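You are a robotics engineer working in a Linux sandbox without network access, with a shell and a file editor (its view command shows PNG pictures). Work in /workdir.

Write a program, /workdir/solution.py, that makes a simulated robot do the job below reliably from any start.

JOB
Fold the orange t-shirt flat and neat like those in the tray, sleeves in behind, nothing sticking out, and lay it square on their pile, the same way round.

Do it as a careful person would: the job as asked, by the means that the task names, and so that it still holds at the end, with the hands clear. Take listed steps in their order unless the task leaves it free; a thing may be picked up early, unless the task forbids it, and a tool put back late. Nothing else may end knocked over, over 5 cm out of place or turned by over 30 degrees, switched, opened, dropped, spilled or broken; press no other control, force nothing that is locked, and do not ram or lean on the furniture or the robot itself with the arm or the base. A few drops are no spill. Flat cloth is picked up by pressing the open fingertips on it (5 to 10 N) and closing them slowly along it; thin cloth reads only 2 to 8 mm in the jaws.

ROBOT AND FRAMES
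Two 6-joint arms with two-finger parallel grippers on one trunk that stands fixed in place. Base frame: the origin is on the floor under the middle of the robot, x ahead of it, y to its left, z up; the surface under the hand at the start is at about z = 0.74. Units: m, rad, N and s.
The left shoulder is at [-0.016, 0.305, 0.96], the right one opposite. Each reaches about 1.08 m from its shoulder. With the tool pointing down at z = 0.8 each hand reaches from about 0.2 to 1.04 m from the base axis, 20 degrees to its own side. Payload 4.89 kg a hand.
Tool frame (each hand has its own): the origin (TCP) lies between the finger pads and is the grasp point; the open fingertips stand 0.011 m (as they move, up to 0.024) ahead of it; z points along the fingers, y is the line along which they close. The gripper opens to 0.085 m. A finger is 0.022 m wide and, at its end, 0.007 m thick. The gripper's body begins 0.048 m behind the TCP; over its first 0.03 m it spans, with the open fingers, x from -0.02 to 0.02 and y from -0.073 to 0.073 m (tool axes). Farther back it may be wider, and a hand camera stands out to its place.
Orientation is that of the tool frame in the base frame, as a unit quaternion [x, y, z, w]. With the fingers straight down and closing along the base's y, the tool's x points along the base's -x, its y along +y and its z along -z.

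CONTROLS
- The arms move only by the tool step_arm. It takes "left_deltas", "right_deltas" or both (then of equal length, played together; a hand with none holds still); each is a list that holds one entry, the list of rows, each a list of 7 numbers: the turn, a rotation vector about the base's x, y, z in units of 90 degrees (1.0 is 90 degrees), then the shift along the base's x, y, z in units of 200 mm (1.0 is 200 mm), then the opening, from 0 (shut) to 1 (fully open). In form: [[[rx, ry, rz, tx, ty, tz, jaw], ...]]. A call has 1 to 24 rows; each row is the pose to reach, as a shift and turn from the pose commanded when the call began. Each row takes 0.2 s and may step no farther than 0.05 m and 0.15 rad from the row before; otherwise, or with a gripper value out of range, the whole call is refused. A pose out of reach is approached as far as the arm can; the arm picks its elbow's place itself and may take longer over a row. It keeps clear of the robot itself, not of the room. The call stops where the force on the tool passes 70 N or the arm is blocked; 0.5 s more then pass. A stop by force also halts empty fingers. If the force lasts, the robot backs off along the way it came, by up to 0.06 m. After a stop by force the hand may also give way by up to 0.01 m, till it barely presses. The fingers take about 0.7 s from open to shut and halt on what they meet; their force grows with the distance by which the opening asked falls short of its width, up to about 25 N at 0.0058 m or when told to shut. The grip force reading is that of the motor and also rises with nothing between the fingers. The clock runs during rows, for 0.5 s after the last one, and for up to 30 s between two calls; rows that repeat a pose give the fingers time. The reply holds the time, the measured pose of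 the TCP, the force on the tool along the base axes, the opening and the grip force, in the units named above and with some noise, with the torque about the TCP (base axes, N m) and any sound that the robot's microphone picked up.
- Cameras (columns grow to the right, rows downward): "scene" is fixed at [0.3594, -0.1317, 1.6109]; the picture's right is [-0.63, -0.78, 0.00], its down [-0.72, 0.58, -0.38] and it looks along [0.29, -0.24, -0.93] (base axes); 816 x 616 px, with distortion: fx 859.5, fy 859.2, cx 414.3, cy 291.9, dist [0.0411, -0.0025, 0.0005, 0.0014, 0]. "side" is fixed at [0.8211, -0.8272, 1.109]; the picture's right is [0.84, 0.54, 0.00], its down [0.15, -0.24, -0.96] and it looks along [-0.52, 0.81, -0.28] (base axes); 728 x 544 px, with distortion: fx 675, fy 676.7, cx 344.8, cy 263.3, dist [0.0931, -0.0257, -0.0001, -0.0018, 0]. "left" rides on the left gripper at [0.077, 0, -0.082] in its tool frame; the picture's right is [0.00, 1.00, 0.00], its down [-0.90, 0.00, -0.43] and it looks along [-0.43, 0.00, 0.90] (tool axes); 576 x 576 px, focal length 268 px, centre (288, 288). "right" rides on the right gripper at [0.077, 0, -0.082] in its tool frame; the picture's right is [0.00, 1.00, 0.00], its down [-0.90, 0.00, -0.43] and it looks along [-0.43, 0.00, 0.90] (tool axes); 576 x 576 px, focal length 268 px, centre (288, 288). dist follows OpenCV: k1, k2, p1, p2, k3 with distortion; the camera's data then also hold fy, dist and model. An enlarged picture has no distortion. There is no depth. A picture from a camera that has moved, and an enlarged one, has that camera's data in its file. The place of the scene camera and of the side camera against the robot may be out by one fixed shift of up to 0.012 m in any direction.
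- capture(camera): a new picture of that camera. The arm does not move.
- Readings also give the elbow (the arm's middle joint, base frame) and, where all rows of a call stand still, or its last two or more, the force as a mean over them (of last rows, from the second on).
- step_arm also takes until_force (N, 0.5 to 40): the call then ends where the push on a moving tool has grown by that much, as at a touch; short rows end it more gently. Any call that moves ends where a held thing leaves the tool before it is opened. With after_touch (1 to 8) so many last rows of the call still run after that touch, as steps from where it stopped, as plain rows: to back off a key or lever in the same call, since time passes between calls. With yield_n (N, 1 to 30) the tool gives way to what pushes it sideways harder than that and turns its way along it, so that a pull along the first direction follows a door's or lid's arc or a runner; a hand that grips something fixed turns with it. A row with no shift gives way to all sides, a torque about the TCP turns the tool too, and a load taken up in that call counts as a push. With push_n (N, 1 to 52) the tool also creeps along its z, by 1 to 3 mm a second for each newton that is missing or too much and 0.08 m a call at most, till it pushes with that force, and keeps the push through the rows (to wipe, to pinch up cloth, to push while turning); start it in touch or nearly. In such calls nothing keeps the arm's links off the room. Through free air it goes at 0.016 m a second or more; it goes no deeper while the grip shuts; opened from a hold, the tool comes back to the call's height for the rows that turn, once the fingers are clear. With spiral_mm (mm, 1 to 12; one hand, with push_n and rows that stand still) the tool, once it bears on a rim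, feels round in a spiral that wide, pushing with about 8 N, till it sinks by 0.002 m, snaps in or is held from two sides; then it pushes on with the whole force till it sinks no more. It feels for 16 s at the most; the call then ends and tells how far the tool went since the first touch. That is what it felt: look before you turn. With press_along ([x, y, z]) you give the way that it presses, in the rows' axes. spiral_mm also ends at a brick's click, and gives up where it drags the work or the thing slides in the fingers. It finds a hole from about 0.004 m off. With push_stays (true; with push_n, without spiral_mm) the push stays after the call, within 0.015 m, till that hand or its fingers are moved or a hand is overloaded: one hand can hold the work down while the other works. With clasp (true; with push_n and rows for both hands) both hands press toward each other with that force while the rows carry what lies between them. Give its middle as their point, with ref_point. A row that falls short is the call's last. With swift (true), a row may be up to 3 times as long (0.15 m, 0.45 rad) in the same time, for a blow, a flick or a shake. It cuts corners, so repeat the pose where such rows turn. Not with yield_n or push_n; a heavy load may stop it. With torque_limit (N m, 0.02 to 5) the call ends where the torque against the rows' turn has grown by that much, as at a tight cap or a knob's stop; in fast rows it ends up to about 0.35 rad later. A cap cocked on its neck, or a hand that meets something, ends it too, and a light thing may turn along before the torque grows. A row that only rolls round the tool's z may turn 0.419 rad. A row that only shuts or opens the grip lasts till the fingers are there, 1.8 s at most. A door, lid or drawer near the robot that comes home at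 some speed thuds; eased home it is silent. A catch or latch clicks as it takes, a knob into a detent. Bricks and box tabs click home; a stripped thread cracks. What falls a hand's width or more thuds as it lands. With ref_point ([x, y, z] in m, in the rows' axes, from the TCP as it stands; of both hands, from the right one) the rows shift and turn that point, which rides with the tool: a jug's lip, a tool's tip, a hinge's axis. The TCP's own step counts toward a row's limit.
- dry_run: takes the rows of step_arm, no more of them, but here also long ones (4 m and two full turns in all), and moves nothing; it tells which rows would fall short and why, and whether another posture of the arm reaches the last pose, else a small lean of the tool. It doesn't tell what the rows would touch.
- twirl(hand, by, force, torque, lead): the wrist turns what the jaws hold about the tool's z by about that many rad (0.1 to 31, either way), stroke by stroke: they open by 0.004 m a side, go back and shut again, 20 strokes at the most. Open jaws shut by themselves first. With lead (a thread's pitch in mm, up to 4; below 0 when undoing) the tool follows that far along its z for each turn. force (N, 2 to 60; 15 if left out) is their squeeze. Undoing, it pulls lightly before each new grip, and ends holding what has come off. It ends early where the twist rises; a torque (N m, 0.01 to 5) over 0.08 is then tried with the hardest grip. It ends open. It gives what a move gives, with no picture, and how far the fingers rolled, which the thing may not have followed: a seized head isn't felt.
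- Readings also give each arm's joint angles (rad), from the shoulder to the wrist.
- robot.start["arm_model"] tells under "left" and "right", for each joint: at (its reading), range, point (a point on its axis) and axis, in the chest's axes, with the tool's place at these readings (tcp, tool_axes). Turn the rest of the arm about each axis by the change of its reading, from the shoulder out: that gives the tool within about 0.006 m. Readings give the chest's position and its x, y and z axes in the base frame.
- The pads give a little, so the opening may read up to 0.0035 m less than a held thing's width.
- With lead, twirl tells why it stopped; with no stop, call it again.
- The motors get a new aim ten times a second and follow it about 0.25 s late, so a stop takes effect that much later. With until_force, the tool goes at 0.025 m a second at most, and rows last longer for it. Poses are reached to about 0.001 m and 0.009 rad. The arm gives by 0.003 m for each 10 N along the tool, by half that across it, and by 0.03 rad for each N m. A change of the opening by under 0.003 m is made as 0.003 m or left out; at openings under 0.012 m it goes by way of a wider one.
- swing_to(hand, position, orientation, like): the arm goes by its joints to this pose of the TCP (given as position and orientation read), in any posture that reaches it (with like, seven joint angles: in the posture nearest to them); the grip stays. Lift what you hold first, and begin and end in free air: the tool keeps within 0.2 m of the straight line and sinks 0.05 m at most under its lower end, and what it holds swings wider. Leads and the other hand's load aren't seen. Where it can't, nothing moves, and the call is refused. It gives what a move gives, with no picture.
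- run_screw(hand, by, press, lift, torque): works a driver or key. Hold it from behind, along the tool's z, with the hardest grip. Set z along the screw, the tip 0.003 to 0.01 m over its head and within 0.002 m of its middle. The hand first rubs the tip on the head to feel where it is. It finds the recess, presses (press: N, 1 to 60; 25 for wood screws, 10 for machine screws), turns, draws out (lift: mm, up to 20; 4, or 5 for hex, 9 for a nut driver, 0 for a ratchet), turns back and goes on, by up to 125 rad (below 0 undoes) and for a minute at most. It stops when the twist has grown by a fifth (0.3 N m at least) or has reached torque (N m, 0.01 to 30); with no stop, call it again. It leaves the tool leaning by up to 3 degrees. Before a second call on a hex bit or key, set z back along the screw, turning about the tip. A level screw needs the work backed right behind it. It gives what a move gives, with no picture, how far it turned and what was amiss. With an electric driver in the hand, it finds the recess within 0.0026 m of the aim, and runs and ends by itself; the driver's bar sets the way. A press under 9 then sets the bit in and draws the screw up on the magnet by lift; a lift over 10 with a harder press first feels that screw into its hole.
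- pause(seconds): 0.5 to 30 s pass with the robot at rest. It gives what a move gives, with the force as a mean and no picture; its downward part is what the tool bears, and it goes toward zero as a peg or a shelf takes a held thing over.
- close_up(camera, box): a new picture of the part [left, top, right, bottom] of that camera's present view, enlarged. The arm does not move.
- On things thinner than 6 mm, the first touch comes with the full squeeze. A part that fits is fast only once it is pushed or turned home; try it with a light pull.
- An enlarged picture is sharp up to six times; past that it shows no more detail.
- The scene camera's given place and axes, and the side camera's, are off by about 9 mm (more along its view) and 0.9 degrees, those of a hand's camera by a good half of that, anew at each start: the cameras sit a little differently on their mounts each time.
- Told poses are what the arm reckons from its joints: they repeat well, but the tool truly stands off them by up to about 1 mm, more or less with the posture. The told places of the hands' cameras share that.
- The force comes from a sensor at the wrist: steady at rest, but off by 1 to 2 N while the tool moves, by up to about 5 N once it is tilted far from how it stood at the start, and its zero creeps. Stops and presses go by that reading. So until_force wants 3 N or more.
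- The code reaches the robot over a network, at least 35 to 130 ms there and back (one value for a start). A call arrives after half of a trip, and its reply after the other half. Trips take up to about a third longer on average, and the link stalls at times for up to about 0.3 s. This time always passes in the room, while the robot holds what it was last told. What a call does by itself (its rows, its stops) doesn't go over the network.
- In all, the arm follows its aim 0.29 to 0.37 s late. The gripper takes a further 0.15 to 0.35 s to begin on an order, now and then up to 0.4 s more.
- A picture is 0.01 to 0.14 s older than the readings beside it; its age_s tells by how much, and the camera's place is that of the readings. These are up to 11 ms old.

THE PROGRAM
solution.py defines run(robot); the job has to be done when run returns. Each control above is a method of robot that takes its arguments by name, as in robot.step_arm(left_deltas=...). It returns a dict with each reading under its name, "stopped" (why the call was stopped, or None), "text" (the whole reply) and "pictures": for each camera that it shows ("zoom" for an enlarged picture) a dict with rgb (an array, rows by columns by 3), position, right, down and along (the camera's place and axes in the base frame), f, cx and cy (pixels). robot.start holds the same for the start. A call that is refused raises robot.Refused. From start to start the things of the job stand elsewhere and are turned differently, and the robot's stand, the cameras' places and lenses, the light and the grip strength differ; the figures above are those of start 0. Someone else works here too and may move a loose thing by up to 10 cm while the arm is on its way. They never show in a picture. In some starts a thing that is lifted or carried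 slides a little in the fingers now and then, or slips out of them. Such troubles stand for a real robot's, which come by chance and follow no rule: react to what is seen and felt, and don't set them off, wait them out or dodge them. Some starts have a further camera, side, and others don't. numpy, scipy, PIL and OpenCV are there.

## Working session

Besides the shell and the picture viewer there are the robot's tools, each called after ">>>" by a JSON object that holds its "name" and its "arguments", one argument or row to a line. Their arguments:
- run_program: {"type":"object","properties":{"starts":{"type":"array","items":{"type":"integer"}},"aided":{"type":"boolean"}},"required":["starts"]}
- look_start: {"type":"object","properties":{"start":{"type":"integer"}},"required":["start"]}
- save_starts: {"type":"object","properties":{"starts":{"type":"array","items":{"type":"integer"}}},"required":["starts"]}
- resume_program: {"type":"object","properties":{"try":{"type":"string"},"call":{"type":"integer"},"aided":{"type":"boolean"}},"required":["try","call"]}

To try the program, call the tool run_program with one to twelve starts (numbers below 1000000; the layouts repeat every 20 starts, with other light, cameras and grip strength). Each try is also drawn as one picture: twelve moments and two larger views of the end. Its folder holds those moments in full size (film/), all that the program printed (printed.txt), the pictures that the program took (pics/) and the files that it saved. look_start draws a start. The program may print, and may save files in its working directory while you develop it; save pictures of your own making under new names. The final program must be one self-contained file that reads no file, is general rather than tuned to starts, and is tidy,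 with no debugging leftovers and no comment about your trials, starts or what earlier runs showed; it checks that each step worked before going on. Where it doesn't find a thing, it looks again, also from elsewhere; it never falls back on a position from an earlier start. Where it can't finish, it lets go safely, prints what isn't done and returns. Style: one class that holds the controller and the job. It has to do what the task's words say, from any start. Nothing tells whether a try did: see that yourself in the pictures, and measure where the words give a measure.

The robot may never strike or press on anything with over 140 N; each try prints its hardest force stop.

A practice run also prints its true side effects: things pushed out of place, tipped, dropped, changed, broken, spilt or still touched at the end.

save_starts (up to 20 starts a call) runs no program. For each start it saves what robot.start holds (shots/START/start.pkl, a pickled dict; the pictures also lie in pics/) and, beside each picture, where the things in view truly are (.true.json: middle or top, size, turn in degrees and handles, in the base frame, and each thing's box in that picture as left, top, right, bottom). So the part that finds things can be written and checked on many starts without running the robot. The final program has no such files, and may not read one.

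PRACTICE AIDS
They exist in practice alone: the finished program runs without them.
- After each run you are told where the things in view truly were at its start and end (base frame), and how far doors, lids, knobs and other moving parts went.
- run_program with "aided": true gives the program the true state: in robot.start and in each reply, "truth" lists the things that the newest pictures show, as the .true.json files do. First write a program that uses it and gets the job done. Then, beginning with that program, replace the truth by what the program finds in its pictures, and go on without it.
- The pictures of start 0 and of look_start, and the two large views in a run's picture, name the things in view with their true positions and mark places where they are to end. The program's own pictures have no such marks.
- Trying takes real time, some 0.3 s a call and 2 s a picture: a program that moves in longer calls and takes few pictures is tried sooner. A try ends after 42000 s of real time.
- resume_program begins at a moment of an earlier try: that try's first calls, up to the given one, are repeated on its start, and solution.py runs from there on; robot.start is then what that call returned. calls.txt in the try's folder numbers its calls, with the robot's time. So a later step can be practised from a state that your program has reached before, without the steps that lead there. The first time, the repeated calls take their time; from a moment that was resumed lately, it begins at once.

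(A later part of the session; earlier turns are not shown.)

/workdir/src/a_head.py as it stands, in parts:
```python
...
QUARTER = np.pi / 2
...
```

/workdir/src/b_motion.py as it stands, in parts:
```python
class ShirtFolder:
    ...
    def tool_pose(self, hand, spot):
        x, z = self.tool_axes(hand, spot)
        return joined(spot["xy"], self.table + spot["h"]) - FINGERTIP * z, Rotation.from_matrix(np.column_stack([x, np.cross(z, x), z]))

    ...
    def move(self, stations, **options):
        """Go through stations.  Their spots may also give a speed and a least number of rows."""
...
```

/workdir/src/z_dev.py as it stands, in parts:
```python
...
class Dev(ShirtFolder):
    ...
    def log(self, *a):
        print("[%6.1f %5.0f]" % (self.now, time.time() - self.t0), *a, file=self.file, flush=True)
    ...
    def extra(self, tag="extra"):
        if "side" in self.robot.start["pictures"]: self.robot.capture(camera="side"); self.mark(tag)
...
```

```bash
cd /workdir && for s in 200 201 202 203 205 206 208 209 210 213 216 218; do grep "SHORT" runs/022_start$s/log.txt | sed -E 's/SHORT:.*left_grip[a-z_]* ?//' | cut -c1-230 | sed "s/^/$s /"; done | head -70
```

```text
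202 [ 259.8  1509]   #133 left_de,right_d rows 24 dt 3.1  | l [0.406, -0.244, 0.912] w0.0028 F[3.4, -0.2, 0.2] | r [0.659, -0.178, 0.888] w0.0036 F[-3.7, -0.2, -0.1]
202 [ 261.4  1528]   #134 left_de,swift rows 8 dt 1.6  | l [0.406, -0.244, 0.912] w0.0340 F[0.3, -1.0, 0.5]
202 [ 280.3  1566]   #145 right_d,swift rows 5 dt 8.8  | r [0.503, -0.054, 1.242] w0.0764 F[0.3, 0.4, 0.6]
202 [ 281.9  1568]   #147 right_d rows 11 dt 1.6  | r [0.503, -0.054, 1.242] w0.0384 F[0.2, 0.6, 0.8]
202 [ 282.8  1569]   #148 right_d,until_f rows 24 dt 0.9  | r [0.503, -0.054, 1.242] w0.0384 F[0.1, 0.5, 0.8]
202 [ 284.3  1570]   #149 left_de,swift rows 14 dt 1.5  | l [0.406, -0.245, 0.912] w0.0852 F[0.2, -0.9, 0.6]
202 [ 304.1  1592]   #160 right_d,swift rows 5 dt 8.7  | r [0.65, -0.16, 1.017] w0.0476 F[-0.4, -0.7, 0.7]
202 [ 305.7  1594]   #162 right_d rows 6 dt 1.6  | r [0.65, -0.16, 1.016] w0.0388 F[-0.4, -0.4, 1.4]
202 [ 306.6  1595]   #163 right_d,until_f rows 14 dt 0.9  | r [0.65, -0.16, 1.016] w0.0388 F[-0.3, -0.4, 1.2]
202 [ 438.5  2227]   #221 left_de,right_d rows 24 dt 3.1  | l [0.408, -0.242, 0.913] w0.0032 F[1.5, 0.1, 0.1] | r [0.658, -0.178, 0.889] w0.0024 F[-1.3, 0.3, -0.6]
202 [ 441.0  2245]   #222 left_de,swift rows 8 dt 2.5  | l [0.407, -0.242, 0.912] w0.0344 F[0.5, -1.3, 0.2]
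202 [ 460.0  2275]   #233 right_d,swift rows 5 dt 8.3  | r [0.507, -0.059, 1.242] w0.0764 F[0.0, -0.1, 0.8]
202 [ 461.7  2277]   #235 right_d rows 11 dt 1.7  | r [0.507, -0.059, 1.242] w0.0384 F[-0.2, -0.3, 0.8]
202 [ 462.6  2277]   #236 right_d,until_f rows 24 dt 0.9  | r [0.507, -0.059, 1.242] w0.0384 F[0.0, -0.2, 1.0]
202 [ 464.1  2278]   #237 left_de,swift rows 11 dt 1.5  | l [0.407, -0.242, 0.913] w0.0852 F[0.2, -0.9, 0.2]
202 [ 483.8  2299]   #248 right_d,swift rows 5 dt 8.4  | r [0.657, -0.162, 1.012] w0.0480 F[-0.2, 0.5, 0.3]
202 [ 485.4  2301]   #250 right_d rows 6 dt 1.6  | r [0.658, -0.162, 1.011] w0.0380 F[-0.1, -0.6, 0.3]
202 [ 486.3  2301]   #251 right_d,until_f rows 14 dt 0.9  | r [0.658, -0.162, 1.011] w0.0380 F[0.3, -0.7, 0.3]
202 [ 614.6  2854]   #307 left_de,right_d,until_f rows 3 dt 1.4  | l [0.256, -0.206, 1.19] w0.0048 F[0.3, -0.8, -0.3] | r [0.579, -0.595, 1.191] w0.0032 F[-0.9, 1.1, -0.3]
202 [ 615.7  2867]   #309 left_de,right_d rows 24 dt 1.1  SHORT:time: 615.7 left_position: [0.2569, -0.2073, 1.1837] left_orientation: [0.448, 0.894, -0.003, -0.004] left_wrist_force: [0.4, -0.5, -0.3] left_moment: [-0.04, -0.02, -0.0
202 [1194.3  5163]   #585 left_de,right_d rows 24 dt 3.8  | l [0.328, -0.566, 0.996] w0.0040 F[0.6, 3.7, -2.6] | r [0.523, -0.522, 1.02] w0.0056 F[-3.0, -0.9, -0.7]
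203 [ 119.4   961]   #68 left_de,right_d rows 1 dt 0.9  | l [0.285, -0.193, 0.89] w0.0340 F[-0.4, 0.9, -0.4] | r [0.355, -0.583, 0.902] w0.0340 F[-1.0, -0.9, -0.2]
203 [ 120.3   962]   #69 left_de,swift rows 7 dt 0.9  | l [0.285, -0.193, 0.89] w0.0340 F[-0.5, 0.8, -0.4]
203 [ 122.0   963]   #70 left_de,swift rows 17 dt 1.7  | l [0.285, -0.193, 0.89] w0.0853 F[-0.3, 0.9, -0.3]
203 [ 122.9   963]   #71 right_d,swift rows 7 dt 0.9  | r [0.355, -0.583, 0.901] w0.0340 F[-0.9, -1.1, 0.1]
203 [ 124.6   965]   #73 right_d,swift rows 12 dt 1.7  | r [0.355, -0.583, 0.902] w0.0848 F[-1.1, -1.0, -0.2]
203 [ 125.6   967]   #75 right_d,swift rows 14 dt 1.0  | r [0.355, -0.583, 0.902] w0.0848 F[-1.0, -1.1, -0.3]
203 [ 126.7   969]   #77 right_d,swift rows 13 dt 1.1  | r [0.355, -0.583, 0.902] w0.0848 F[-0.7, -1.0, -0.7]
203 [ 127.7   971]   #79 left_de,swift rows 17 dt 1.0  | l [0.285, -0.193, 0.89] w0.0853 F[-0.4, 0.8, -0.4]
203 [ 128.6   972]   #80 right_d,swift rows 13 dt 0.9  | r [0.355, -0.583, 0.902] w0.0848 F[-0.6, -1.3, -0.2]
203 [ 129.7   973]   #82 right_d,swift rows 12 dt 1.1  | r [0.355, -0.583, 0.902] w0.0848 F[-0.9, -0.9, 0.0]
203 [ 130.7   975]   #84 right_d,swift rows 14 dt 1.0  | r [0.355, -0.583, 0.902] w0.0848 F[-0.9, -0.9, -0.4]
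203 [ 131.7   976]   #86 right_d,swift rows 13 dt 1.0  | r [0.355, -0.583, 0.902] w0.0848 F[-1.1, -0.9, 0.2]
203 [ 132.7   978]   #88 left_de,swift rows 17 dt 1.0  | l [0.285, -0.193, 0.89] w0.0853 F[-0.5, 0.7, -0.4]
203 [ 133.7   979]   #89 right_d,swift rows 13 dt 1.0  | r [0.355, -0.583, 0.902] w0.0848 F[-0.4, -1.0, -0.3]
203 [ 134.7   981]   #91 right_d,swift rows 12 dt 1.0  | r [0.355, -0.583, 0.902] w0.0848 F[-0.8, -0.8, -0.3]
203 [ 135.7   982]   #93 right_d,swift rows 14 dt 1.0  | r [0.355, -0.583, 0.902] w0.0848 F[-0.7, -0.9, -0.1]
203 [ 136.8   984]   #95 right_d,swift rows 13 dt 1.1  | r [0.355, -0.583, 0.902] w0.0848 F[-0.7, -1.0, -0.3]
203 [ 137.8   985]   #97 left_de,swift rows 17 dt 1.0  | l [0.285, -0.193, 0.89] w0.0853 F[-0.6, 0.8, -0.4]
203 [ 138.7   986]   #98 right_d,swift rows 13 dt 0.9  | r [0.355, -0.583, 0.902] w0.0848 F[-0.6, -1.0, -0.5]
203 [ 139.8   987]   #100 right_d,swift rows 12 dt 1.1  | r [0.355, -0.583, 0.902] w0.0848 F[-0.7, -1.3, 0.0]
203 [ 140.8   990]   #102 right_d,swift rows 14 dt 1.0  | r [0.355, -0.583, 0.902] w0.0848 F[-0.8, -0.6, -0.1]
203 [ 141.8   991]   #104 right_d,swift rows 13 dt 1.0  | r [0.355, -0.583, 0.902] w0.0848 F[-0.9, -1.0, 0.2]
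203 [ 142.9   993]   #106 left_de,swift rows 17 dt 1.1  | l [0.285, -0.193, 0.89] w0.0853 F[-0.5, 0.9, -0.3]
203 [ 143.8   993]   #107 right_d,swift rows 13 dt 0.9  | r [0.355, -0.583, 0.902] w0.0848 F[-0.8, -1.2, -0.4]
203 [ 144.8   995]   #109 right_d,swift rows 12 dt 1.0  | r [0.355, -0.583, 0.902] w0.0848 F[-0.7, -1.0, -0.3]
203 [ 145.8   997]   #111 right_d,swift rows 14 dt 1.0  | r [0.355, -0.583, 0.902] w0.0848 F[-0.5, -0.6, -0.2]
203 [ 146.9   998]   #113 right_d,swift rows 13 dt 1.1  | r [0.355, -0.583, 0.902] w0.0848 F[-1.0, -1.0, 0.0]
203 [ 147.9  1000]   #115 left_de,swift rows 17 dt 1.0  | l [0.285, -0.193, 0.89] w0.0853 F[-0.6, 0.7, -0.4]
203 [ 148.9  1001]   #116 right_d,swift rows 13 dt 1.0  | r [0.355, -0.583, 0.902] w0.0848 F[-0.8, -0.7, -0.2]
203 [ 150.1  1003]   #118 right_d,swift rows 12 dt 1.2  | r [0.355, -0.583, 0.902] w0.0848 F[-1.1, -0.9, -0.5]
203 [ 151.1  1004]   #120 right_d,swift rows 14 dt 1.0  | r [0.355, -0.583, 0.902] w0.0848 F[-0.7, -1.0, -0.1]
203 [ 152.1  1006]   #122 right_d,swift rows 13 dt 1.0  | r [0.355, -0.583, 0.902] w0.0848 F[-0.8, -1.1, -0.5]
203 [ 153.1  1007]   #124 left_de,swift rows 17 dt 1.0  | l [0.285, -0.193, 0.89] w0.0853 F[-0.7, 0.9, -0.4]
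203 [ 154.1  1008]   #125 right_d,swift rows 13 dt 1.0  | r [0.355, -0.583, 0.902] w0.0848 F[-0.9, -0.8, -0.3]
203 [ 155.1  1010]   #127 right_d,swift rows 12 dt 1.0  | r [0.355, -0.583, 0.902] w0.0848 F[-0.7, -1.0, -0.4]
203 [ 156.1  1011]   #129 right_d,swift rows 14 dt 1.0  | r [0.355, -0.583, 0.902] w0.0848 F[-0.8, -1.0, -0.2]
203 [ 157.2  1013]   #131 right_d,swift rows 13 dt 1.1  | r [0.355, -0.583, 0.902] w0.0848 F[-0.7, -1.0, -0.3]
203 [ 158.2  1015]   #133 left_de,swift rows 17 dt 1.0  | l [0.285, -0.193, 0.89] w0.0853 F[-0.5, 0.9, -0.6]
203 [ 159.1  1015]   #134 right_d,swift rows 13 dt 0.9  | r [0.355, -0.583, 0.902] w0.0848 F[-1.1, -0.9, -0.2]
203 [ 160.1  1017]   #136 right_d,swift rows 12 dt 1.0  | r [0.355, -0.583, 0.902] w0.0848 F[-1.0, -0.9, -0.2]
203 [ 161.2  1018]   #138 right_d,swift rows 14 dt 1.1  | r [0.355, -0.583, 0.902] w0.0848 F[-0.5, -0.7, -0.1]
203 [ 162.2  1020]   #140 right_d,swift rows 13 dt 1.0  | r [0.355, -0.583, 0.902] w0.0848 F[-0.6, -1.3, -0.2]
203 [ 163.2  1022]   #142 left_de,swift rows 17 dt 1.0  | l [0.285, -0.193, 0.89] w0.0853 F[-0.5, 1.0, -0.4]
203 [ 164.2  1022]   #143 right_d,swift rows 13 dt 1.0  | r [0.355, -0.583, 0.902] w0.0848 F[-0.9, -0.8, -0.1]
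203 [ 165.2  1024]   #145 right_d,swift rows 12 dt 1.0  | r [0.355, -0.583, 0.902] w0.0848 F[-0.6, -1.1, 0.2]
203 [ 166.2  1026]   #147 right_d,swift rows 14 dt 1.0  | r [0.355, -0.583, 0.902] w0.0848 F[-0.8, -1.4, -0.4]
203 [ 167.2  1028]   #149 right_d,swift rows 13 dt 1.0  | r [0.355, -0.583, 0.902] w0.0848 F[-0.7, -1.0, 0.0]
203 [ 168.2  1029]   #151 left_de,swift rows 17 dt 1.0  | l [0.285, -0.193, 0.89] w0.0853 F[-0.6, 1.1, -0.7]
203 [ 169.2  1030]   #152 right_d,swift rows 13 dt 1.0  | r [0.355, -0.583, 0.902] w0.0848 F[-0.7, -1.2, 0.1]
```

```bash
cd /workdir && grep -B6 -A1 -m1 "SHORT" runs/022_start203/log.txt | sed -E 's/SHORT:.*left_grip[a-z_]* ?/SHORT/' | cut -c1-260; for s in 205 206 208 209 210 213 216 218 201; do grep -E "SHORT|blocked|passed its" runs/022_start$s/log.txt | grep -v TROUBLE | sed -E 's/SHORT:time[^|]*/SHORT/' | cut -c1-290 | sed "s/^/$s /" | head -8; done
```

```text
[ 107.4   795]   #63 right_d,push_n,press_a rows 11 dt 2.9  | r [0.403, -0.341, 0.771] w0.0060 F[2.4, -0.5, 9.7]
[ 110.8   857]   #64 left_de,right_d,swift rows 12 dt 3.4  | l [0.693, -0.137, 1.15] w0.0052 F[0.1, -0.4, -0.3] | r [0.759, -0.488, 1.151] w0.0041 F[-0.2, -0.5, -1.4]
[ 112.8   887]   #65 left_de,right_d,until_f rows 7 dt 2.0 stopped in row 2 (left hand): the force on the tool changed by as much as was asked; the commanded pose now li | l [0.69, -0.114, 1.151] w0.0052 F[1.0, -1.5, 0.1] | r [0.763, -0.512, 1.152] w0.0041 F[0
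[ 112.8   887] span 0.394
[ 112.8   888] PIC 23 hang corners [[0.808, -0.513, 0.999], [0.709, -0.308, 0.879], [0.695, -0.101, 1.109], [0.792, -0.488, 0.946]] neck [0.729, -0.231, 1.025] open 0.16 top 1.15
[ 118.5   960]   #67 left_de,right_d rows 24 dt 5.7  | l [0.285, -0.193, 0.889] w0.0340 F[-0.1, 0.6, -0.2] | r [0.355, -0.583, 0.89] w0.0340 F[-1.3, -1.9, -0.1]
[ 119.4   961]   #68 left_de,right_d rows 1 dt 0.9  SHORT| l [0.285, -0.193, 0.89] w0.0340 F[-0.4, 0.9, -0.4] | r [0.355, -0.583, 0.902] w0.0340 F[-1.0, -0.9, -0.2]
[ 120.3   962]   #69 left_de,swift rows 7 dt 0.9  SHORT| l [0.285, -0.193, 0.89] w0.0340 F[-0.5, 0.8, -0.4]
205 [ 482.0  2619]   #226 left_de,right_d,swift rows 11 dt 3.0  SHORT| l [0.211, -0.167, 1.191] w0.0059 F[1.3, -1.0, 0.3] | r [0.398, -0.572, 1.192] w0.0040 F[0.3, -0.4, -0.2]
205 [ 485.5  2657]   #229 left_de,right_d rows 24 dt 1.1  SHORT| l [0.19, -0.14, 1.184] w0.0059 F[1.0, -2.7, 0.0] | r [0.408, -0.591, 1.176] w0.0040 F[-0.3, 0.8, -0.4]
205 [ 616.8  3391]   #287 left_de,right_d rows 24 dt 4.1 stopped in row 18 (left hand): the arm was blocked (forearm on something outside); the commanded pose is now t | l [0.714, -0.256, 0.82] w0.0053 F[-0.3, 0.5, 5.2] | r [0.372, -0.391, 0.8] w0.0029 F[1.5, 1.1, -0.4]
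205 [ 786.0  4052]   #364 left_de,right_d,swift rows 11 dt 3.0  SHORT| l [0.205, -0.115, 1.19] w0.0029 F[1.0, -1.1, 0.5] | r [0.335, -0.576, 1.191] w0.0040 F[0.5, -0.7, -0.5]
205 [ 789.9  4080]   #367 left_de,right_d rows 24 dt 1.3  SHORT| l [0.166, -0.086, 1.167] w0.0029 F[1.0, -1.9, 0.8] | r [0.343, -0.599, 1.164] w0.0040 F[0.1, 0.2, 0.3]
205 [ 964.8  4868]   #445 left_de,right_d,until_f rows 3 dt 1.2 stopped in row 2 (left hand): the arm was blocked (arm near the other arm); the commanded pose is now the meas | l [0.321, -0.392, 1.214] w0.0035 F[1.0, -1.8, 2.1] | r [0.594, -0.401, 1.216] w0.0053 F[0.8, -0.4, 0.1]
205 [1024.8  5106]   #471 left_de,swift rows 8 dt 1.6  SHORT| l [0.386, -0.341, 0.945] w0.0405 F[1.0, -0.6, 0.5]
206 [ 213.7  1337]   #108 left_de,right_d,swift rows 11 dt 3.7  SHORT| l [0.2, -0.165, 1.189] w0.0051 F[0.5, 0.1, -0.3] | r [0.396, -0.567, 1.19] w0.0041 F[0.3, -1.0, -0.7]
206 [ 215.8  1364]   #109 left_de,right_d,until_f rows 4 dt 2.1  SHORT| l [0.186, -0.137, 1.189] w0.0051 F[1.0, -1.8, -0.7] | r [0.401, -0.578, 1.19] w0.0041 F[-0.6, 1.3, -0.4]
206 [ 216.9  1379]   #111 left_de,right_d rows 24 dt 1.1  SHORT| l [0.185, -0.138, 1.187] w0.0051 F[0.7, -1.4, -0.4] | r [0.402, -0.578, 1.174] w0.0041 F[-0.4, 0.7, -0.3]
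206 [ 618.6  3496]   #284 left_de,right_d,swift rows 13 dt 3.4  SHORT| l [0.295, -0.369, 1.215] w0.0031 F[0.5, -0.2, -0.3] | r [0.348, -0.624, 1.216] w0.0041 F[0.4, 0.4, -0.7]
206 [ 621.2  3517]   #287 left_de,right_d rows 24 dt 1.2  SHORT| l [0.293, -0.364, 1.211] w0.0031 F[0.2, -3.7, -0.4] | r [0.339, -0.638, 1.2] w0.0041 F[0.3, 3.5, -0.1]
206 [ 750.3  4094]   #342 left_de,right_d,swift rows 11 dt 3.0  SHORT| l [0.193, -0.148, 1.189] w0.0044 F[0.3, 0.0, 0.0] | r [0.406, -0.584, 1.191] w0.0041 F[0.6, -0.5, -0.7]
206 [ 753.5  4126]   #345 left_de,right_d rows 24 dt 1.2  SHORT| l [0.177, -0.13, 1.184] w0.0044 F[1.2, -1.2, 0.0] | r [0.414, -0.6, 1.182] w0.0041 F[-0.4, 1.1, -0.6]
206 [ 974.5  4968]   #444 left_de,right_d,swift rows 15 dt 2.5  SHORT| l [0.382, -0.432, 1.125] w0.0037 F[0.2, 0.5, 0.0] | r [0.623, -0.476, 1.163] w0.0037 F[0.1, -0.3, -1.1]
209 [ 148.6   901]   #82 left_de,swift rows 8 dt 2.8  SHORT| l [0.624, -0.043, 0.988] w0.0508 F[-0.2, -0.5, 0.1]
209 [ 150.5   902]   #83 left_de,right_d rows 5 dt 1.9  SHORT| l [0.623, -0.044, 0.984] w0.0387 F[0.1, -0.3, -0.1] | r [0.482, -0.05, 0.918] w0.0381 F[0.1, 0.3, 0.1]
209 [ 152.6   903]   #84 left_de,right_d,until_f rows 11 dt 2.1  SHORT| l [0.623, -0.044, 0.955] w0.0387 F[0.2, -0.2, 0.4] | r [0.483, -0.051, 0.891] w0.0381 F[0.5, 0.3, 0.8]
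209 [ 280.3  1442]   #146 left_de,right_d,swift rows 13 dt 3.3  SHORT| l [0.207, -0.186, 1.204] w0.0037 F[-0.1, 0.1, -0.8] | r [0.362, -0.518, 1.205] w0.0031 F[0.2, 0.4, -0.6]
209 [ 281.1  1451]   #147 left_de,right_d,until_f rows 4 dt 0.8 stopped in row 1 (left hand): the arm was blocked (arm near the other arm); the commanded pose is now the meas | l [0.208, -0.186, 1.204] w0.0037 F[-0.1, 0.1, -0.6] | r [0.363, -0.518, 1.205] w0.0031 F[0.4, 0.1, -0.2]
209 [ 282.1  1462]   #149 left_de,right_d rows 24 dt 1.0  SHORT| l [0.207, -0.186, 1.204] w0.0037 F[0.2, -0.3, -1.0] | r [0.361, -0.515, 1.195] w0.0031 F[-0.2, 0.0, 0.1]
210 [ 168.9  1081]   #91 left_de,swift rows 8 dt 1.4  SHORT| l [0.513, -0.452, 0.931] w0.0403 F[-0.4, 0.2, 0.6]
210 [ 170.6  1082]   #92 left_de,swift rows 11 dt 1.7  SHORT| l [0.513, -0.452, 0.932] w0.0848 F[-0.4, 0.2, 0.5]
210 [ 216.6  1289]   #114 left_de,swift rows 8 dt 1.5  SHORT| l [0.508, -0.462, 0.928] w0.0400 F[-0.1, 0.8, 0.6]
210 [ 218.0  1290]   #115 left_de,swift rows 10 dt 1.4  SHORT| l [0.508, -0.461, 0.929] w0.0851 F[-0.6, 0.6, 0.7]
210 [ 235.9  1311]   #126 right_d,swift rows 5 dt 8.4  SHORT| r [0.527, -0.172, 1.133] w0.0571 F[0.1, 0.0, 0.1]
210 [ 237.6  1312]   #128 right_d rows 10 dt 1.7  SHORT| r [0.527, -0.172, 1.131] w0.0384 F[-0.2, -0.1, 0.3]
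210 [ 238.8  1313]   #129 right_d,until_f rows 20 dt 1.2  SHORT| r [0.528, -0.172, 1.121] w0.0384 F[0.4, 0.2, 0.0]
210 [ 239.7  1314]   #130 left_de,swift rows 10 dt 0.9  SHORT| l [0.508, -0.461, 0.929] w0.0851 F[-0.4, 0.6, 0.5]
213 [ 163.9  1076]   #89 left_de,right_d rows 24 dt 3.1  SHORT| l [0.384, -0.243, 0.911] w0.0032 F[2.6, 0.5, -1.0] | r [0.642, -0.177, 0.887] w0.0032 F[-1.5, -1.0, 1.6]
213 [ 165.5  1094]   #90 left_de,swift rows 8 dt 1.6  SHORT| l [0.384, -0.244, 0.911] w0.0345 F[-0.2, -0.1, -1.4]
213 [ 183.2  1127]   #101 right_d,swift rows 5 dt 7.9  SHORT| r [0.495, -0.07, 1.239] w0.0760 F[-0.4, 0.3, 0.5]
213 [ 184.8  1129]   #103 right_d rows 12 dt 1.6  SHORT| r [0.495, -0.07, 1.239] w0.0380 F[-0.7, 0.3, 0.4]
213 [ 185.7  1130]   #104 right_d,until_f rows 24 dt 0.9  SHORT| r [0.495, -0.07, 1.239] w0.0380 F[-0.8, 0.2, 0.6]
213 [ 186.5  1131]   #105 left_de,swift rows 12 dt 0.8 stopped in row 1 (left hand): the arm was blocked (arm near the other arm); the commanded pose is now the meas SHORT| l [0.384, -0.244, 0.91] w0.0568 F[0.4, -0.2, -0.9]
213 [ 187.4  1132]   #106 left_de,swift rows 12 dt 0.9  SHORT| l [0.384, -0.244, 0.911] w0.0853 F[0.3, -0.6, -1.6]
213 [ 188.9  1132]   #107 right_d,swift rows 5 dt 1.5  SHORT| r [0.496, -0.076, 1.24] w0.0413 F[-0.2, 0.7, 0.3]
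218 [ 386.0  2148]   #190 left_de,right_d,until_f rows 3 dt 1.9  SHORT| l [0.206, -0.219, 1.203] w0.0036 F[0.4, -0.2, 0.2] | r [0.407, -0.564, 1.204] w0.0036 F[-0.1, 0.0, -0.5]
```

```bash
cd /workdir && ls runs/022_start203/film runs/022_start203/pics | head -30; python3 - <<'E'
import pickle
s=pickle.load(open('shots/0/start.pkl','rb'))
print(s.keys())
import pprint
pprint.pprint(s['arm_model'],width=200)
print(s['text'][:1500])
E
```

```text
runs/022_start203/film:
00_0s.png
01_17s.png
02_35s.png
03_56s.png
04_78s.png
05_99s.png
06_126s.png
07_148s.png
08_174s.png
09_206s.png
10_240s.png
11_269s.png

runs/022_start203/pics:
000_left.json
000_left.png
000_right.json
000_right.png
000_scene.json
000_scene.png
000_side.json
000_side.png
003_right.json
003_right.png
005_right.json
005_right.png
008_right.json
008_right.png
010_right.json
dict_keys(['stopped', 'text', 'time', 'left_position', 'left_orientation', 'left_wrist_force', 'left_moment', 'left_width', 'left_gripper_force', 'left_joint angles', 'left_elbow', 'right_position', 'right_orientation', 'right_wrist_force', 'right_moment', 'right_width', 'right_gripper_force', 'right_joint angles', 'right_elbow', 'chest position', 'chest axes', 'pictures', 'arm_model'])
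{'left': {'at': [0.5805, 0.46688, 0.0, 1.19031, 1.65754, 1.57045, 0.57997],
          'axis': [[0.0, 0.0, -1.0], [0.5485, 0.8361, 0.0], [0.0, 0.0, 0.0], [0.5485, 0.8361, 0.0], [-0.5485, -0.8361, 0.0], [0.8361, -0.5485, 0.0005], [-0.0002, 0.0005, 1.0]],
          'point': [[0.06, 0.42, 0.0], [-0.0157, 0.3046, 0.0], [-0.0157, 0.3046, 0.0], [0.2161, 0.3092, 0.3795], [0.5427, 0.095, 0.3457], [0.473, -0.0112, 0.3457], [0.5566, -0.0661, 0.2458]],
          'range': [[-2.96706, 2.96706], [-1.65806, 1.95477], [0.0, 0.0], [0.03491, 2.86234], [-1.15192, 4.76475], [-2.96706, 2.96706], [-3.05433, 3.05433]],
          'slides': [False, False, False, False, False, False, False],
          'tcp': [0.5567, -0.0662, 0.1037],
          'tool_axes': [[-1.0, 0.0006, -0.0002], [0.0006, 1.0, -0.0005], [0.0002, -0.0005, -1.0]]},
 'right': {'at': [-0.48573, -0.25325, 0.0, 2.13541, 1.88216, 1.57149, -0.48555],
           'axis': [[0.0, 0.0, 1.0], [0.4669, 0.8843, 0.0], [0.0, 0.0, 0.0], [0.4669, 0.8843, 0.0], [-0.4669, -0.8843, 0.0], [-0.8843, 0.4669, 0.0], [-0.0003, -0.0005, -1.0]],
           'point': [[0.06, -0.42, 0.0], [0.1244, -0.298, 0.0], [0.1244, -0.298, 0.0], [-0.0309, -0.3641, 0.4114], [0.2991, -0.5383, 0.2914], [0.3584, -0.426, 0.2914], [0.4468, -0.4727, 0.1914]],
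           'range': [[-2.96706, 2.96706], [-1.65806, 1.95477], [0.0, 0.0], [0.03491, 2.86234], [-1.15192, 4.76475], [-2.96706, 2.96706], [-3.05433, 3.05433]],
           'slides': [False, False, False, False, False, False, False],
           'tcp': [0.4467, -0.4728, 0.0493],
           'tool_axes': [[-1.0, 0.0002, 0.0003], [0.0002, 1.0, -0.0005], [-0.0003, -0.0005, -1.0]]}}
time: 0.0
left_position: [0.5566, -0.0665, 1.0637]
left_orientation: [0.0, 1.0, 0.0, 0.0]
left_wrist_force: [0.0, 0.0, 0.0]
left_moment: [0.0, 0.0, 0.0]
left_width: 0.0851
left_gripper_force: 0.0
left_joint angles: [0.581, 0.466, 0.0, 1.19, 1.658, 1.571, 0.579]
left_elbow: [0.2158, 0.309, 1.34]
right_position: [0.4467, -0.4731, 1.0092]
right_orientation: [0.0, 1.0, 0.0, 0.0]
right_wrist_force: [0.0, 0.0, 0.0]
right_moment: [0.0, 0.0, 0.0]
right_width: 0.0851
right_gripper_force: 0.0
right_joint angles: [-0.485, -0.253, 0.0, 2.135, 1.881, 1.571, -0.485]
right_elbow: [-0.0311, -0.3639, 1.371]
chest position: [0.0001, -0.0, 0.9599]
chest axes: [[1.0, -0.0002, 0.0], [0.0002, 1.0, 0.0], [0.0, 0.0, 1.0]]
```

View /workdir/runs/022_start203/film.png

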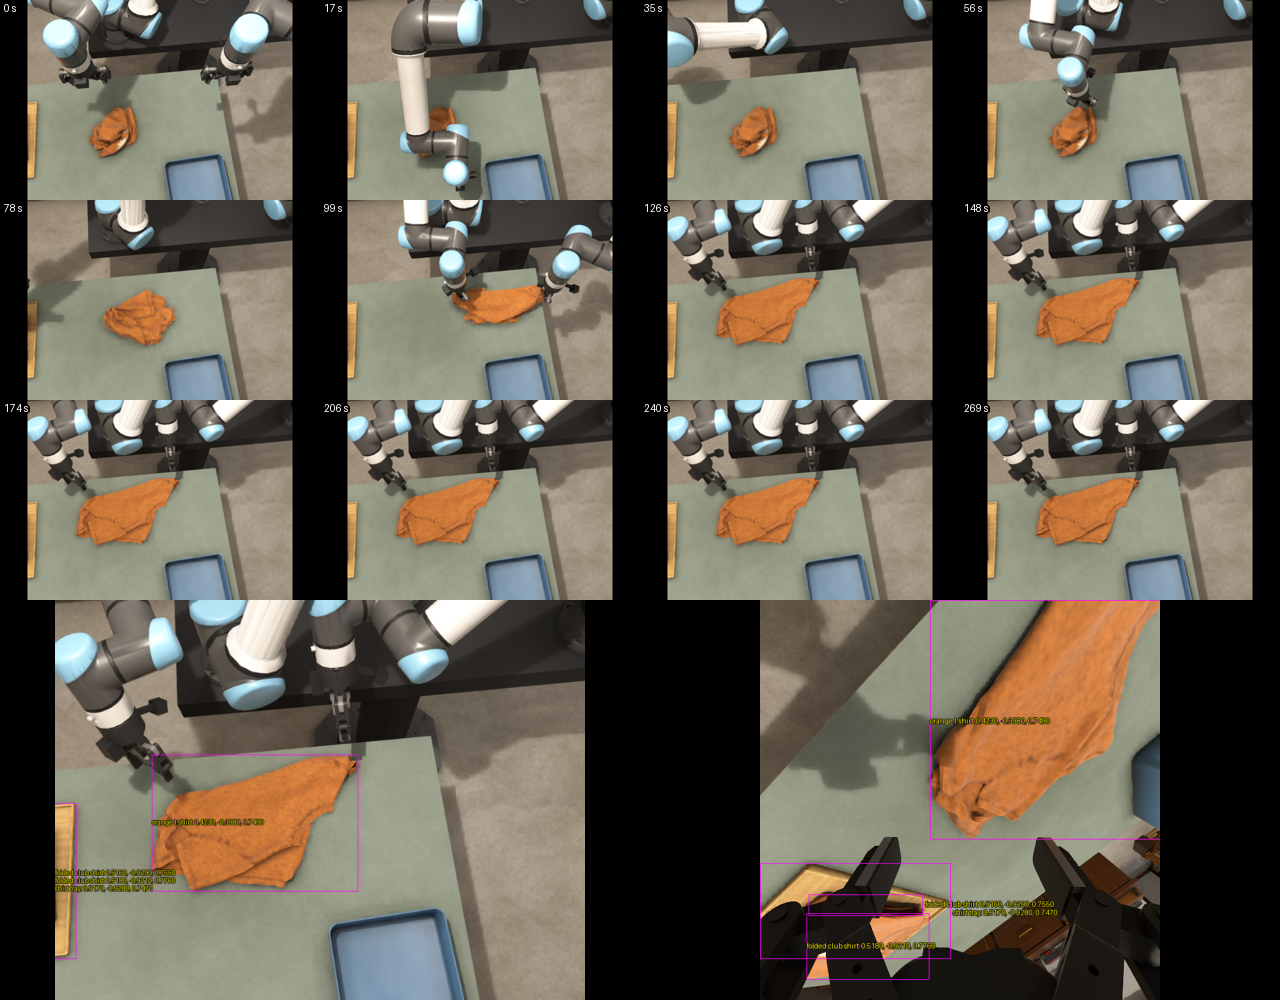

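```bash
cd /workdir && cat dev/mk.sh dev/mx.sh; cat src/x_exp.py | head -30; sed -n 1,60p dev/sim.py
```

```text
cd /workdir/src && cat a_head.py b_motion.py c_vision.py d_spread.py e_fold.py z_dev.py > ../solution.py
cd /workdir/src && cat a_head.py b_motion.py c_vision.py d_spread.py e_fold.py z_dev.py x_base.py x_exp.py > ../solution.py

BASE = "009_start8"
def experiment(d):
    new = np.array([0.38, 0.04, np.radians(-30)]); home = np.array([0.506, -0.732, -0.081])
    d.tray = drawn(placed(home + (0.02, 0.32, 0), np.array([(1, 1), (1, -1), (-1, -1), (-1, 1)]) * (0.168, 0.143)))
    view = d.show(placed(new, (0.12, 0.0)), "fold"); d.meta[-1].update(frame=new, box=(-0.06, 0.34, -0.3, 0.3))
    tray, size = find_tray(d, home[:2] + (0.02, 0.32))
    d.tray = drawn(placed(tray, np.array([(1, 1), (1, -1), (-1, -1), (-1, 1)]) * (size / 2 + 0.008)))
    pile, psize = d.find_pile(); top = 0.046
    local = within(new, view["points"])
    folds = np.array([(v, local[abs(local[:, 1] - v) < 0.004, 0].min()) for v in np.arange(-0.12, 0.13, 0.03)]); slope, u0 = np.polyfit(*folds.T, 1)
    band = local[abs(local[:, 0] - u0 - 0.025) < 0.01, 1]
    half = np.append(placed(new, (u0, (band.min() + band.max()) / 2)), new[2] - slope); d.log("half", half, band.max() - band.min())
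    H = 0.102; local = within(half, view["points"]); edge = local[abs(local[:, 1] - H) < 0.008, 0].max(); d.log("edge", edge)
    us = dict(left=0.02, right=min(edge, 0.24) - 0.025); goal = np.append(placed(pile, (-psize[0] / 2 - 0.004, 0)), pile[2])
    def at(x, f, v, h, fwd=0.0, pull=0.003, **k):
        return dict(k, xy=placed(f, (us[x] + pull * INWARD[x], v)), h=h, yaw=f[2], lean=fwd * heading(f[2] + np.pi / 2) + 0.12 * INWARD[x] * heading(f[2]))
    t = best_yaws(d, {x: [at(x, half, H, 0, pull=0, jaw=0.5), at(x, half, H - 0.01, 0.08, speed=0.2), at(x, half, 0, 0.39 + top, speed=0.3), at(x, goal, 0.098, 0.39 + top, speed=0.3), at(x, goal, 0.098, 0.385 + top, speed=0.2, rows=3),
                          at(x, goal, -H - 0.005, 0.2 + top, speed=0.2), at(x, goal, -H + 0.03, 0.165 + top, speed=0.15), at(x, goal, 0, 0.1 + top, 0.2, speed=0.15),
                          at(x, goal, H - 0.045, 0.045 + top, 0.4, speed=0.15), at(x, goal, H - 0.018, 0.022 + top, 0.5, speed=0.12)] for x in HANDS})
    deep_pinch(d, {x: t[x][0] for x in HANDS}, h=0.005, force=8)
    d.move({x: t[x][1:5] for x in HANDS}); d.extra()
    d.move({x: t[x][5:6] for x in HANDS}); d.extra()
    rest = off(d, HANDS, {x: t[x][-1]["xy"] for x in HANDS}, heading(goal[2] + np.pi / 2), 0.022 + top, 0.42)
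    for x in HANDS: rest[x][-1]["h"] = 0.18
    d.move({x: t[x][6:] + rest[x] for x in HANDS}); d.park()
    on_pile(d, pile)
"""Kinematic stand-in with a drawn table and a scripted shirt; exercises code paths, planners and row limits."""
import pickle, json, glob, numpy as np, sys, importlib.util, os, cv2, time
from scipy.spatial.transform import Rotation as Rot
spec = importlib.util.spec_from_file_location('s', '/workdir/solution.py'); S = importlib.util.module_from_spec(spec); spec.loader.exec_module(S)
sys.path.insert(0, '/workdir/dev')
def maps(k):
    m = pickle.load(open('/workdir/dev/maps.pkl', 'rb'))[k]
    return {n: np.unpackbits(v)[:S.MAP_SIZE[0] * S.MAP_SIZE[1]].reshape(S.MAP_SIZE[::-1]) > 0 for n, v in m.items()}
def heap(k):
    for f in glob.glob(f'/workdir/shots/{k}/pics/*.true.json'):
        for t in json.load(open(f))['things']:
            if t['name'] == 'orange t-shirt': return np.array(t['centre'][:2])
def rect(a, b): return S.rectangle(np.array([a, b]))
def disc(c, r): return np.array(c) + r * S.heading(np.arange(0, 6.28, 0.3))
OR, WH = (215, 110, 50), (240, 235, 230)
def printed(frame): return [(S.placed(frame, disc((.34, 0), .04)), WH), (S.placed(frame, rect(.012, .125) + (.282, 0)), WH)]
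def tee(frame, up):
    return [(S.placed(frame, S.mirrored(S.HEM_AND_SIDE + S.SLEEVE[1:] + S.YOKE[1:])), OR)] + (printed(frame) if up else [])
class Fake:
    class Refused(Exception): pass
    def __init__(self, k):
        self.start = pickle.load(open(f'/workdir/shots/{k}/start.pkl', 'rb')); self.s = dict(self.start); m = maps(k)
        self.top, self.things = m['top'], S.hulls([p for p in S.patches(m['things']) if cv2.contourArea(p) * S.CELL ** 2 > 0.01])
        self.tray = S.ShirtFolder.box(m['tray'], 0.0)[0]; self.home = self.tray.copy(); self.shirt = [(disc(heap(k), 0.1), OR)]; self.worst = {}; self.packet = []
    def draw(self):
        im = np.zeros((*S.MAP_SIZE[::-1], 3), np.uint8); im[:] = (150, 135, 125)
        im[self.top] = (135, 145, 130); im[self.things] = (80, 120, 170); im[S.drawn(S.placed(self.tray, rect(.32, .27)))] = (200, 170, 115)
        for poly, col in self.shirt: im[S.drawn(poly)] = col
        top = np.zeros_like(im); top[S.drawn(S.placed(self.tray, rect(.244, .215)))] = OR
        for poly, col in printed(S.shifted(self.tray, -.345)): top[S.drawn(poly)] = col
        return im, top
    def step_arm(self, left_deltas=None, right_deltas=None, swift=False, **kw):
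        k = 3 if swift else 1; self.s['stopped'] = None
        assert not (swift and 'push_n' in kw)
        for h, d in (('left', left_deltas), ('right', right_deltas)):
            if d is None: continue
            json.dumps(d); rows = np.array(d[0]); assert 1 <= len(rows) <= 24 and 0 <= rows[:, 6].min() and rows[:, 6].max() <= 1
            p = np.vstack([[0, 0, 0], rows[:, 3:6] * 0.2]); R = Rot.from_rotvec(np.vstack([[0, 0, 0], rows[:, :3] * np.pi / 2]))
            assert np.linalg.norm(np.diff(p, axis=0), axis=1).max() <= 0.05 * k, ('step', h, np.linalg.norm(np.diff(p, axis=0), axis=1))
            assert (R[1:] * R[:-1].inv()).magnitude().max() <= 0.15 * k, ('turn', h, (R[1:] * R[:-1].inv()).magnitude())
            pos = np.array(self.s[h + '_position']) + p[-1]
            if 'until_force' in kw and pos[2] < 0.745: pos[2] = 0.764; self.s['stopped'] = 'touch'
            elif kw.get('until_force') == 3: pos = pos - 0.6 * p[-1]; self.s['stopped'] = 'touch'
            for q, r in zip(np.array(self.s[h + '_position']) + p[1:], R[1:] * Rot.from_quat(self.s[h + '_orientation'])):
                b = np.array([0.06, 0.42 if h == 'left' else -0.42, 0.96]); w = q - 0.242 * r.apply([0, 0, 1]); D = np.linalg.norm((w - b)[:2])
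                pan = np.arctan2(*(w - b)[1::-1]) - S.INWARD[h] * np.arcsin(min(1, .134 / D)); et = np.array([-np.sin(pan), np.cos(pan), 0])
                l = np.cross(et, r.apply([0, 0, 1])); l /= np.linalg.norm(l); span = np.linalg.norm(w + .1 * l - S.INWARD[h] * .134 * et - b)
                q6 = abs(np.arctan2(np.cross(l, r.apply([1, 0, 0])) @ r.apply([0, 0, 1]), l @ r.apply([1, 0, 0])))
                for key, v in (('far', span - .815), ('near', .13 - span), ('inner', .15 - D), ('q6', q6 - 3.0)):
                    if v > 0 and v > self.worst.get((key, h[0], self.dev.stage), 0): self.worst[key, h[0], self.dev.stage] = round(float(v), 3)
            self.s[h + '_position'] = list(pos); self.s[h + '_orientation'] = list((R[-1] * Rot.from_quat(self.s[h + '_orientation'])).as_quat())
            self.s[h + '_width'] = max(rows[-1, 6] * 0.085, 0.006); n = len(rows)
        (a, ra), (b, rb) = (self.dev.balls(h, self.dev.at[h]) for h in S.HANDS)
        gap = (S.length_of(a[:, None] - b) - ra[:, None] - rb)[:-1, :-1].min()
        if gap < 0.0: self.worst['gap', self.dev.calls + 1] = round(float(gap), 3)
        self.s['time'] += 0.2 * n + 0.8
        return dict(self.s)
    def capture(self, camera):
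        if camera not in S.HANDS: return dict(pictures={camera: self.start['pictures'][camera]})
        R = Rot.from_quat(self.s[camera + '_orientation']); e = np.array(self.s[camera + '_position']) + R.apply([0.077, 0, -0.082])
```

```bash
cd /workdir && cp -r src src_022 && cat > dev/probe1.py <<'E'

def run(robot):
    d = Dev(robot)
    def rows_for(stations):
        out = {}
        for hand in stations[0]:
            p0, r0 = d.sent[hand]
            out[hand + "_deltas"] = [[[*((r * r0.inv()).as_rotvec() / QUARTER).tolist(), *((p - p0) / 0.2).tolist(), 1.0] for p, r in (d.tool_pose(hand, s[hand]) for s in stations)]]
        return out
    def S(x, y, h, yaw=0.0, lean=(0, 0)): return dict(xy=np.array([x, y]), h=h, yaw=yaw, lean=np.array(lean, float), jaw=1.0)
    def dry(name, stations):
        t = time.time()
        try: r = robot.dry_run(**rows_for(stations)); d.log(name, "%.2f s" % (time.time() - t), {k: v for k, v in r.items() if k != "pictures"})
        except robot.Refused as e: d.log(name, "REFUSED", e)
    dry("fine", [dict(left=S(0.5, 0.1, 0.3), right=S(0.5, -0.4, 0.3))])
    dry("near shoulder", [dict(left=S(0.5, -0.1, 0.3), right=S(0.5, -0.5, 0.3)), dict(left=S(0.3, -0.15, 0.42), right=S(0.4, -0.58, 0.42)), dict(left=S(0.185, -0.138, 0.42), right=S(0.4, -0.58, 0.42)), dict(left=S(0.15, -0.2, 0.42), right=S(0.4, -0.58, 0.42)), dict(left=S(0.5, -0.1, 0.3), right=S(0.5, -0.5, 0.3))])
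    dry("cross", [dict(left=S(0.5, -0.1, 0.3), right=S(0.5, -0.5, 0.3)), dict(left=S(0.5, -0.3, 0.3), right=S(0.5, -0.4, 0.3)), dict(left=S(0.5, -0.1, 0.3), right=S(0.5, -0.5, 0.3))])
    dry("far", [dict(left=S(0.5, -0.1, 0.3), right=S(0.5, -0.5, 0.3)), dict(left=S(1.2, -0.3, 0.3), right=S(0.5, -0.5, 0.3))])
    dry("trunk", [dict(left=S(0.5, 0.0, 0.3)), dict(left=S(0.2, 0.0, 0.05)), dict(left=S(0.1, 0.0, 0.05))])
    d.move([dict(left=S(0.45, -0.15, 0.3), right=S(0.5, -0.58, 0.3))])
    try: d.move([dict(left=S(0.185, -0.138, 0.42, 0.4), right=S(0.4, -0.58, 0.42, 0.4))]); d.log(d.reading["text"])
    except RuntimeError as e: d.log(e)
    try: d.move([dict(left=S(0.15, -0.2, 0.36, 0.4), right=S(0.4, -0.58, 0.36, 0.4))]); d.log(d.reading["text"])
    except RuntimeError as e: d.log(e); d.log(d.reading["text"])
    d.log({k: v for k, v in d.reading.items() if k not in ("pictures", "text", "truth")})
    d.extra()
E
cd src && cat a_head.py b_motion.py c_vision.py d_spread.py e_fold.py z_dev.py ../dev/probe1.py > ../solution.py
```

```text
(no output)
```

>>> {"name": "run_program", "arguments": {
  "starts": [203],
  "aided": true
}}

```text
start 203: the program ran to its end; ended at 4 s after 9 calls; force stops 0; side effects: none; picture: runs/023_start203/film.png
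truly, at the start (base frame, m): orange t-shirt middle [0.529, -0.46, 0.775], its own corners (two of the hem, then the upper outer ends) [[0.448, -0.455, 0.742], [0.524, -0.437, 0.741], [0.546, -0.558, 0.741], [0.468, -0.387, 0.743]], the middle of its top edge [0.62, -0.513, 0.741], 17% lying open
truly, at the end (base frame, m): orange t-shirt middle [0.529, -0.46, 0.775], its own corners (two of the hem, then the upper outer ends) [[0.448, -0.455, 0.742], [0.524, -0.437, 0.741], [0.546, -0.558, 0.741], [0.468, -0.387, 0.743]], the middle of its top edge [0.62, -0.513, 0.741], 17% lying open
```

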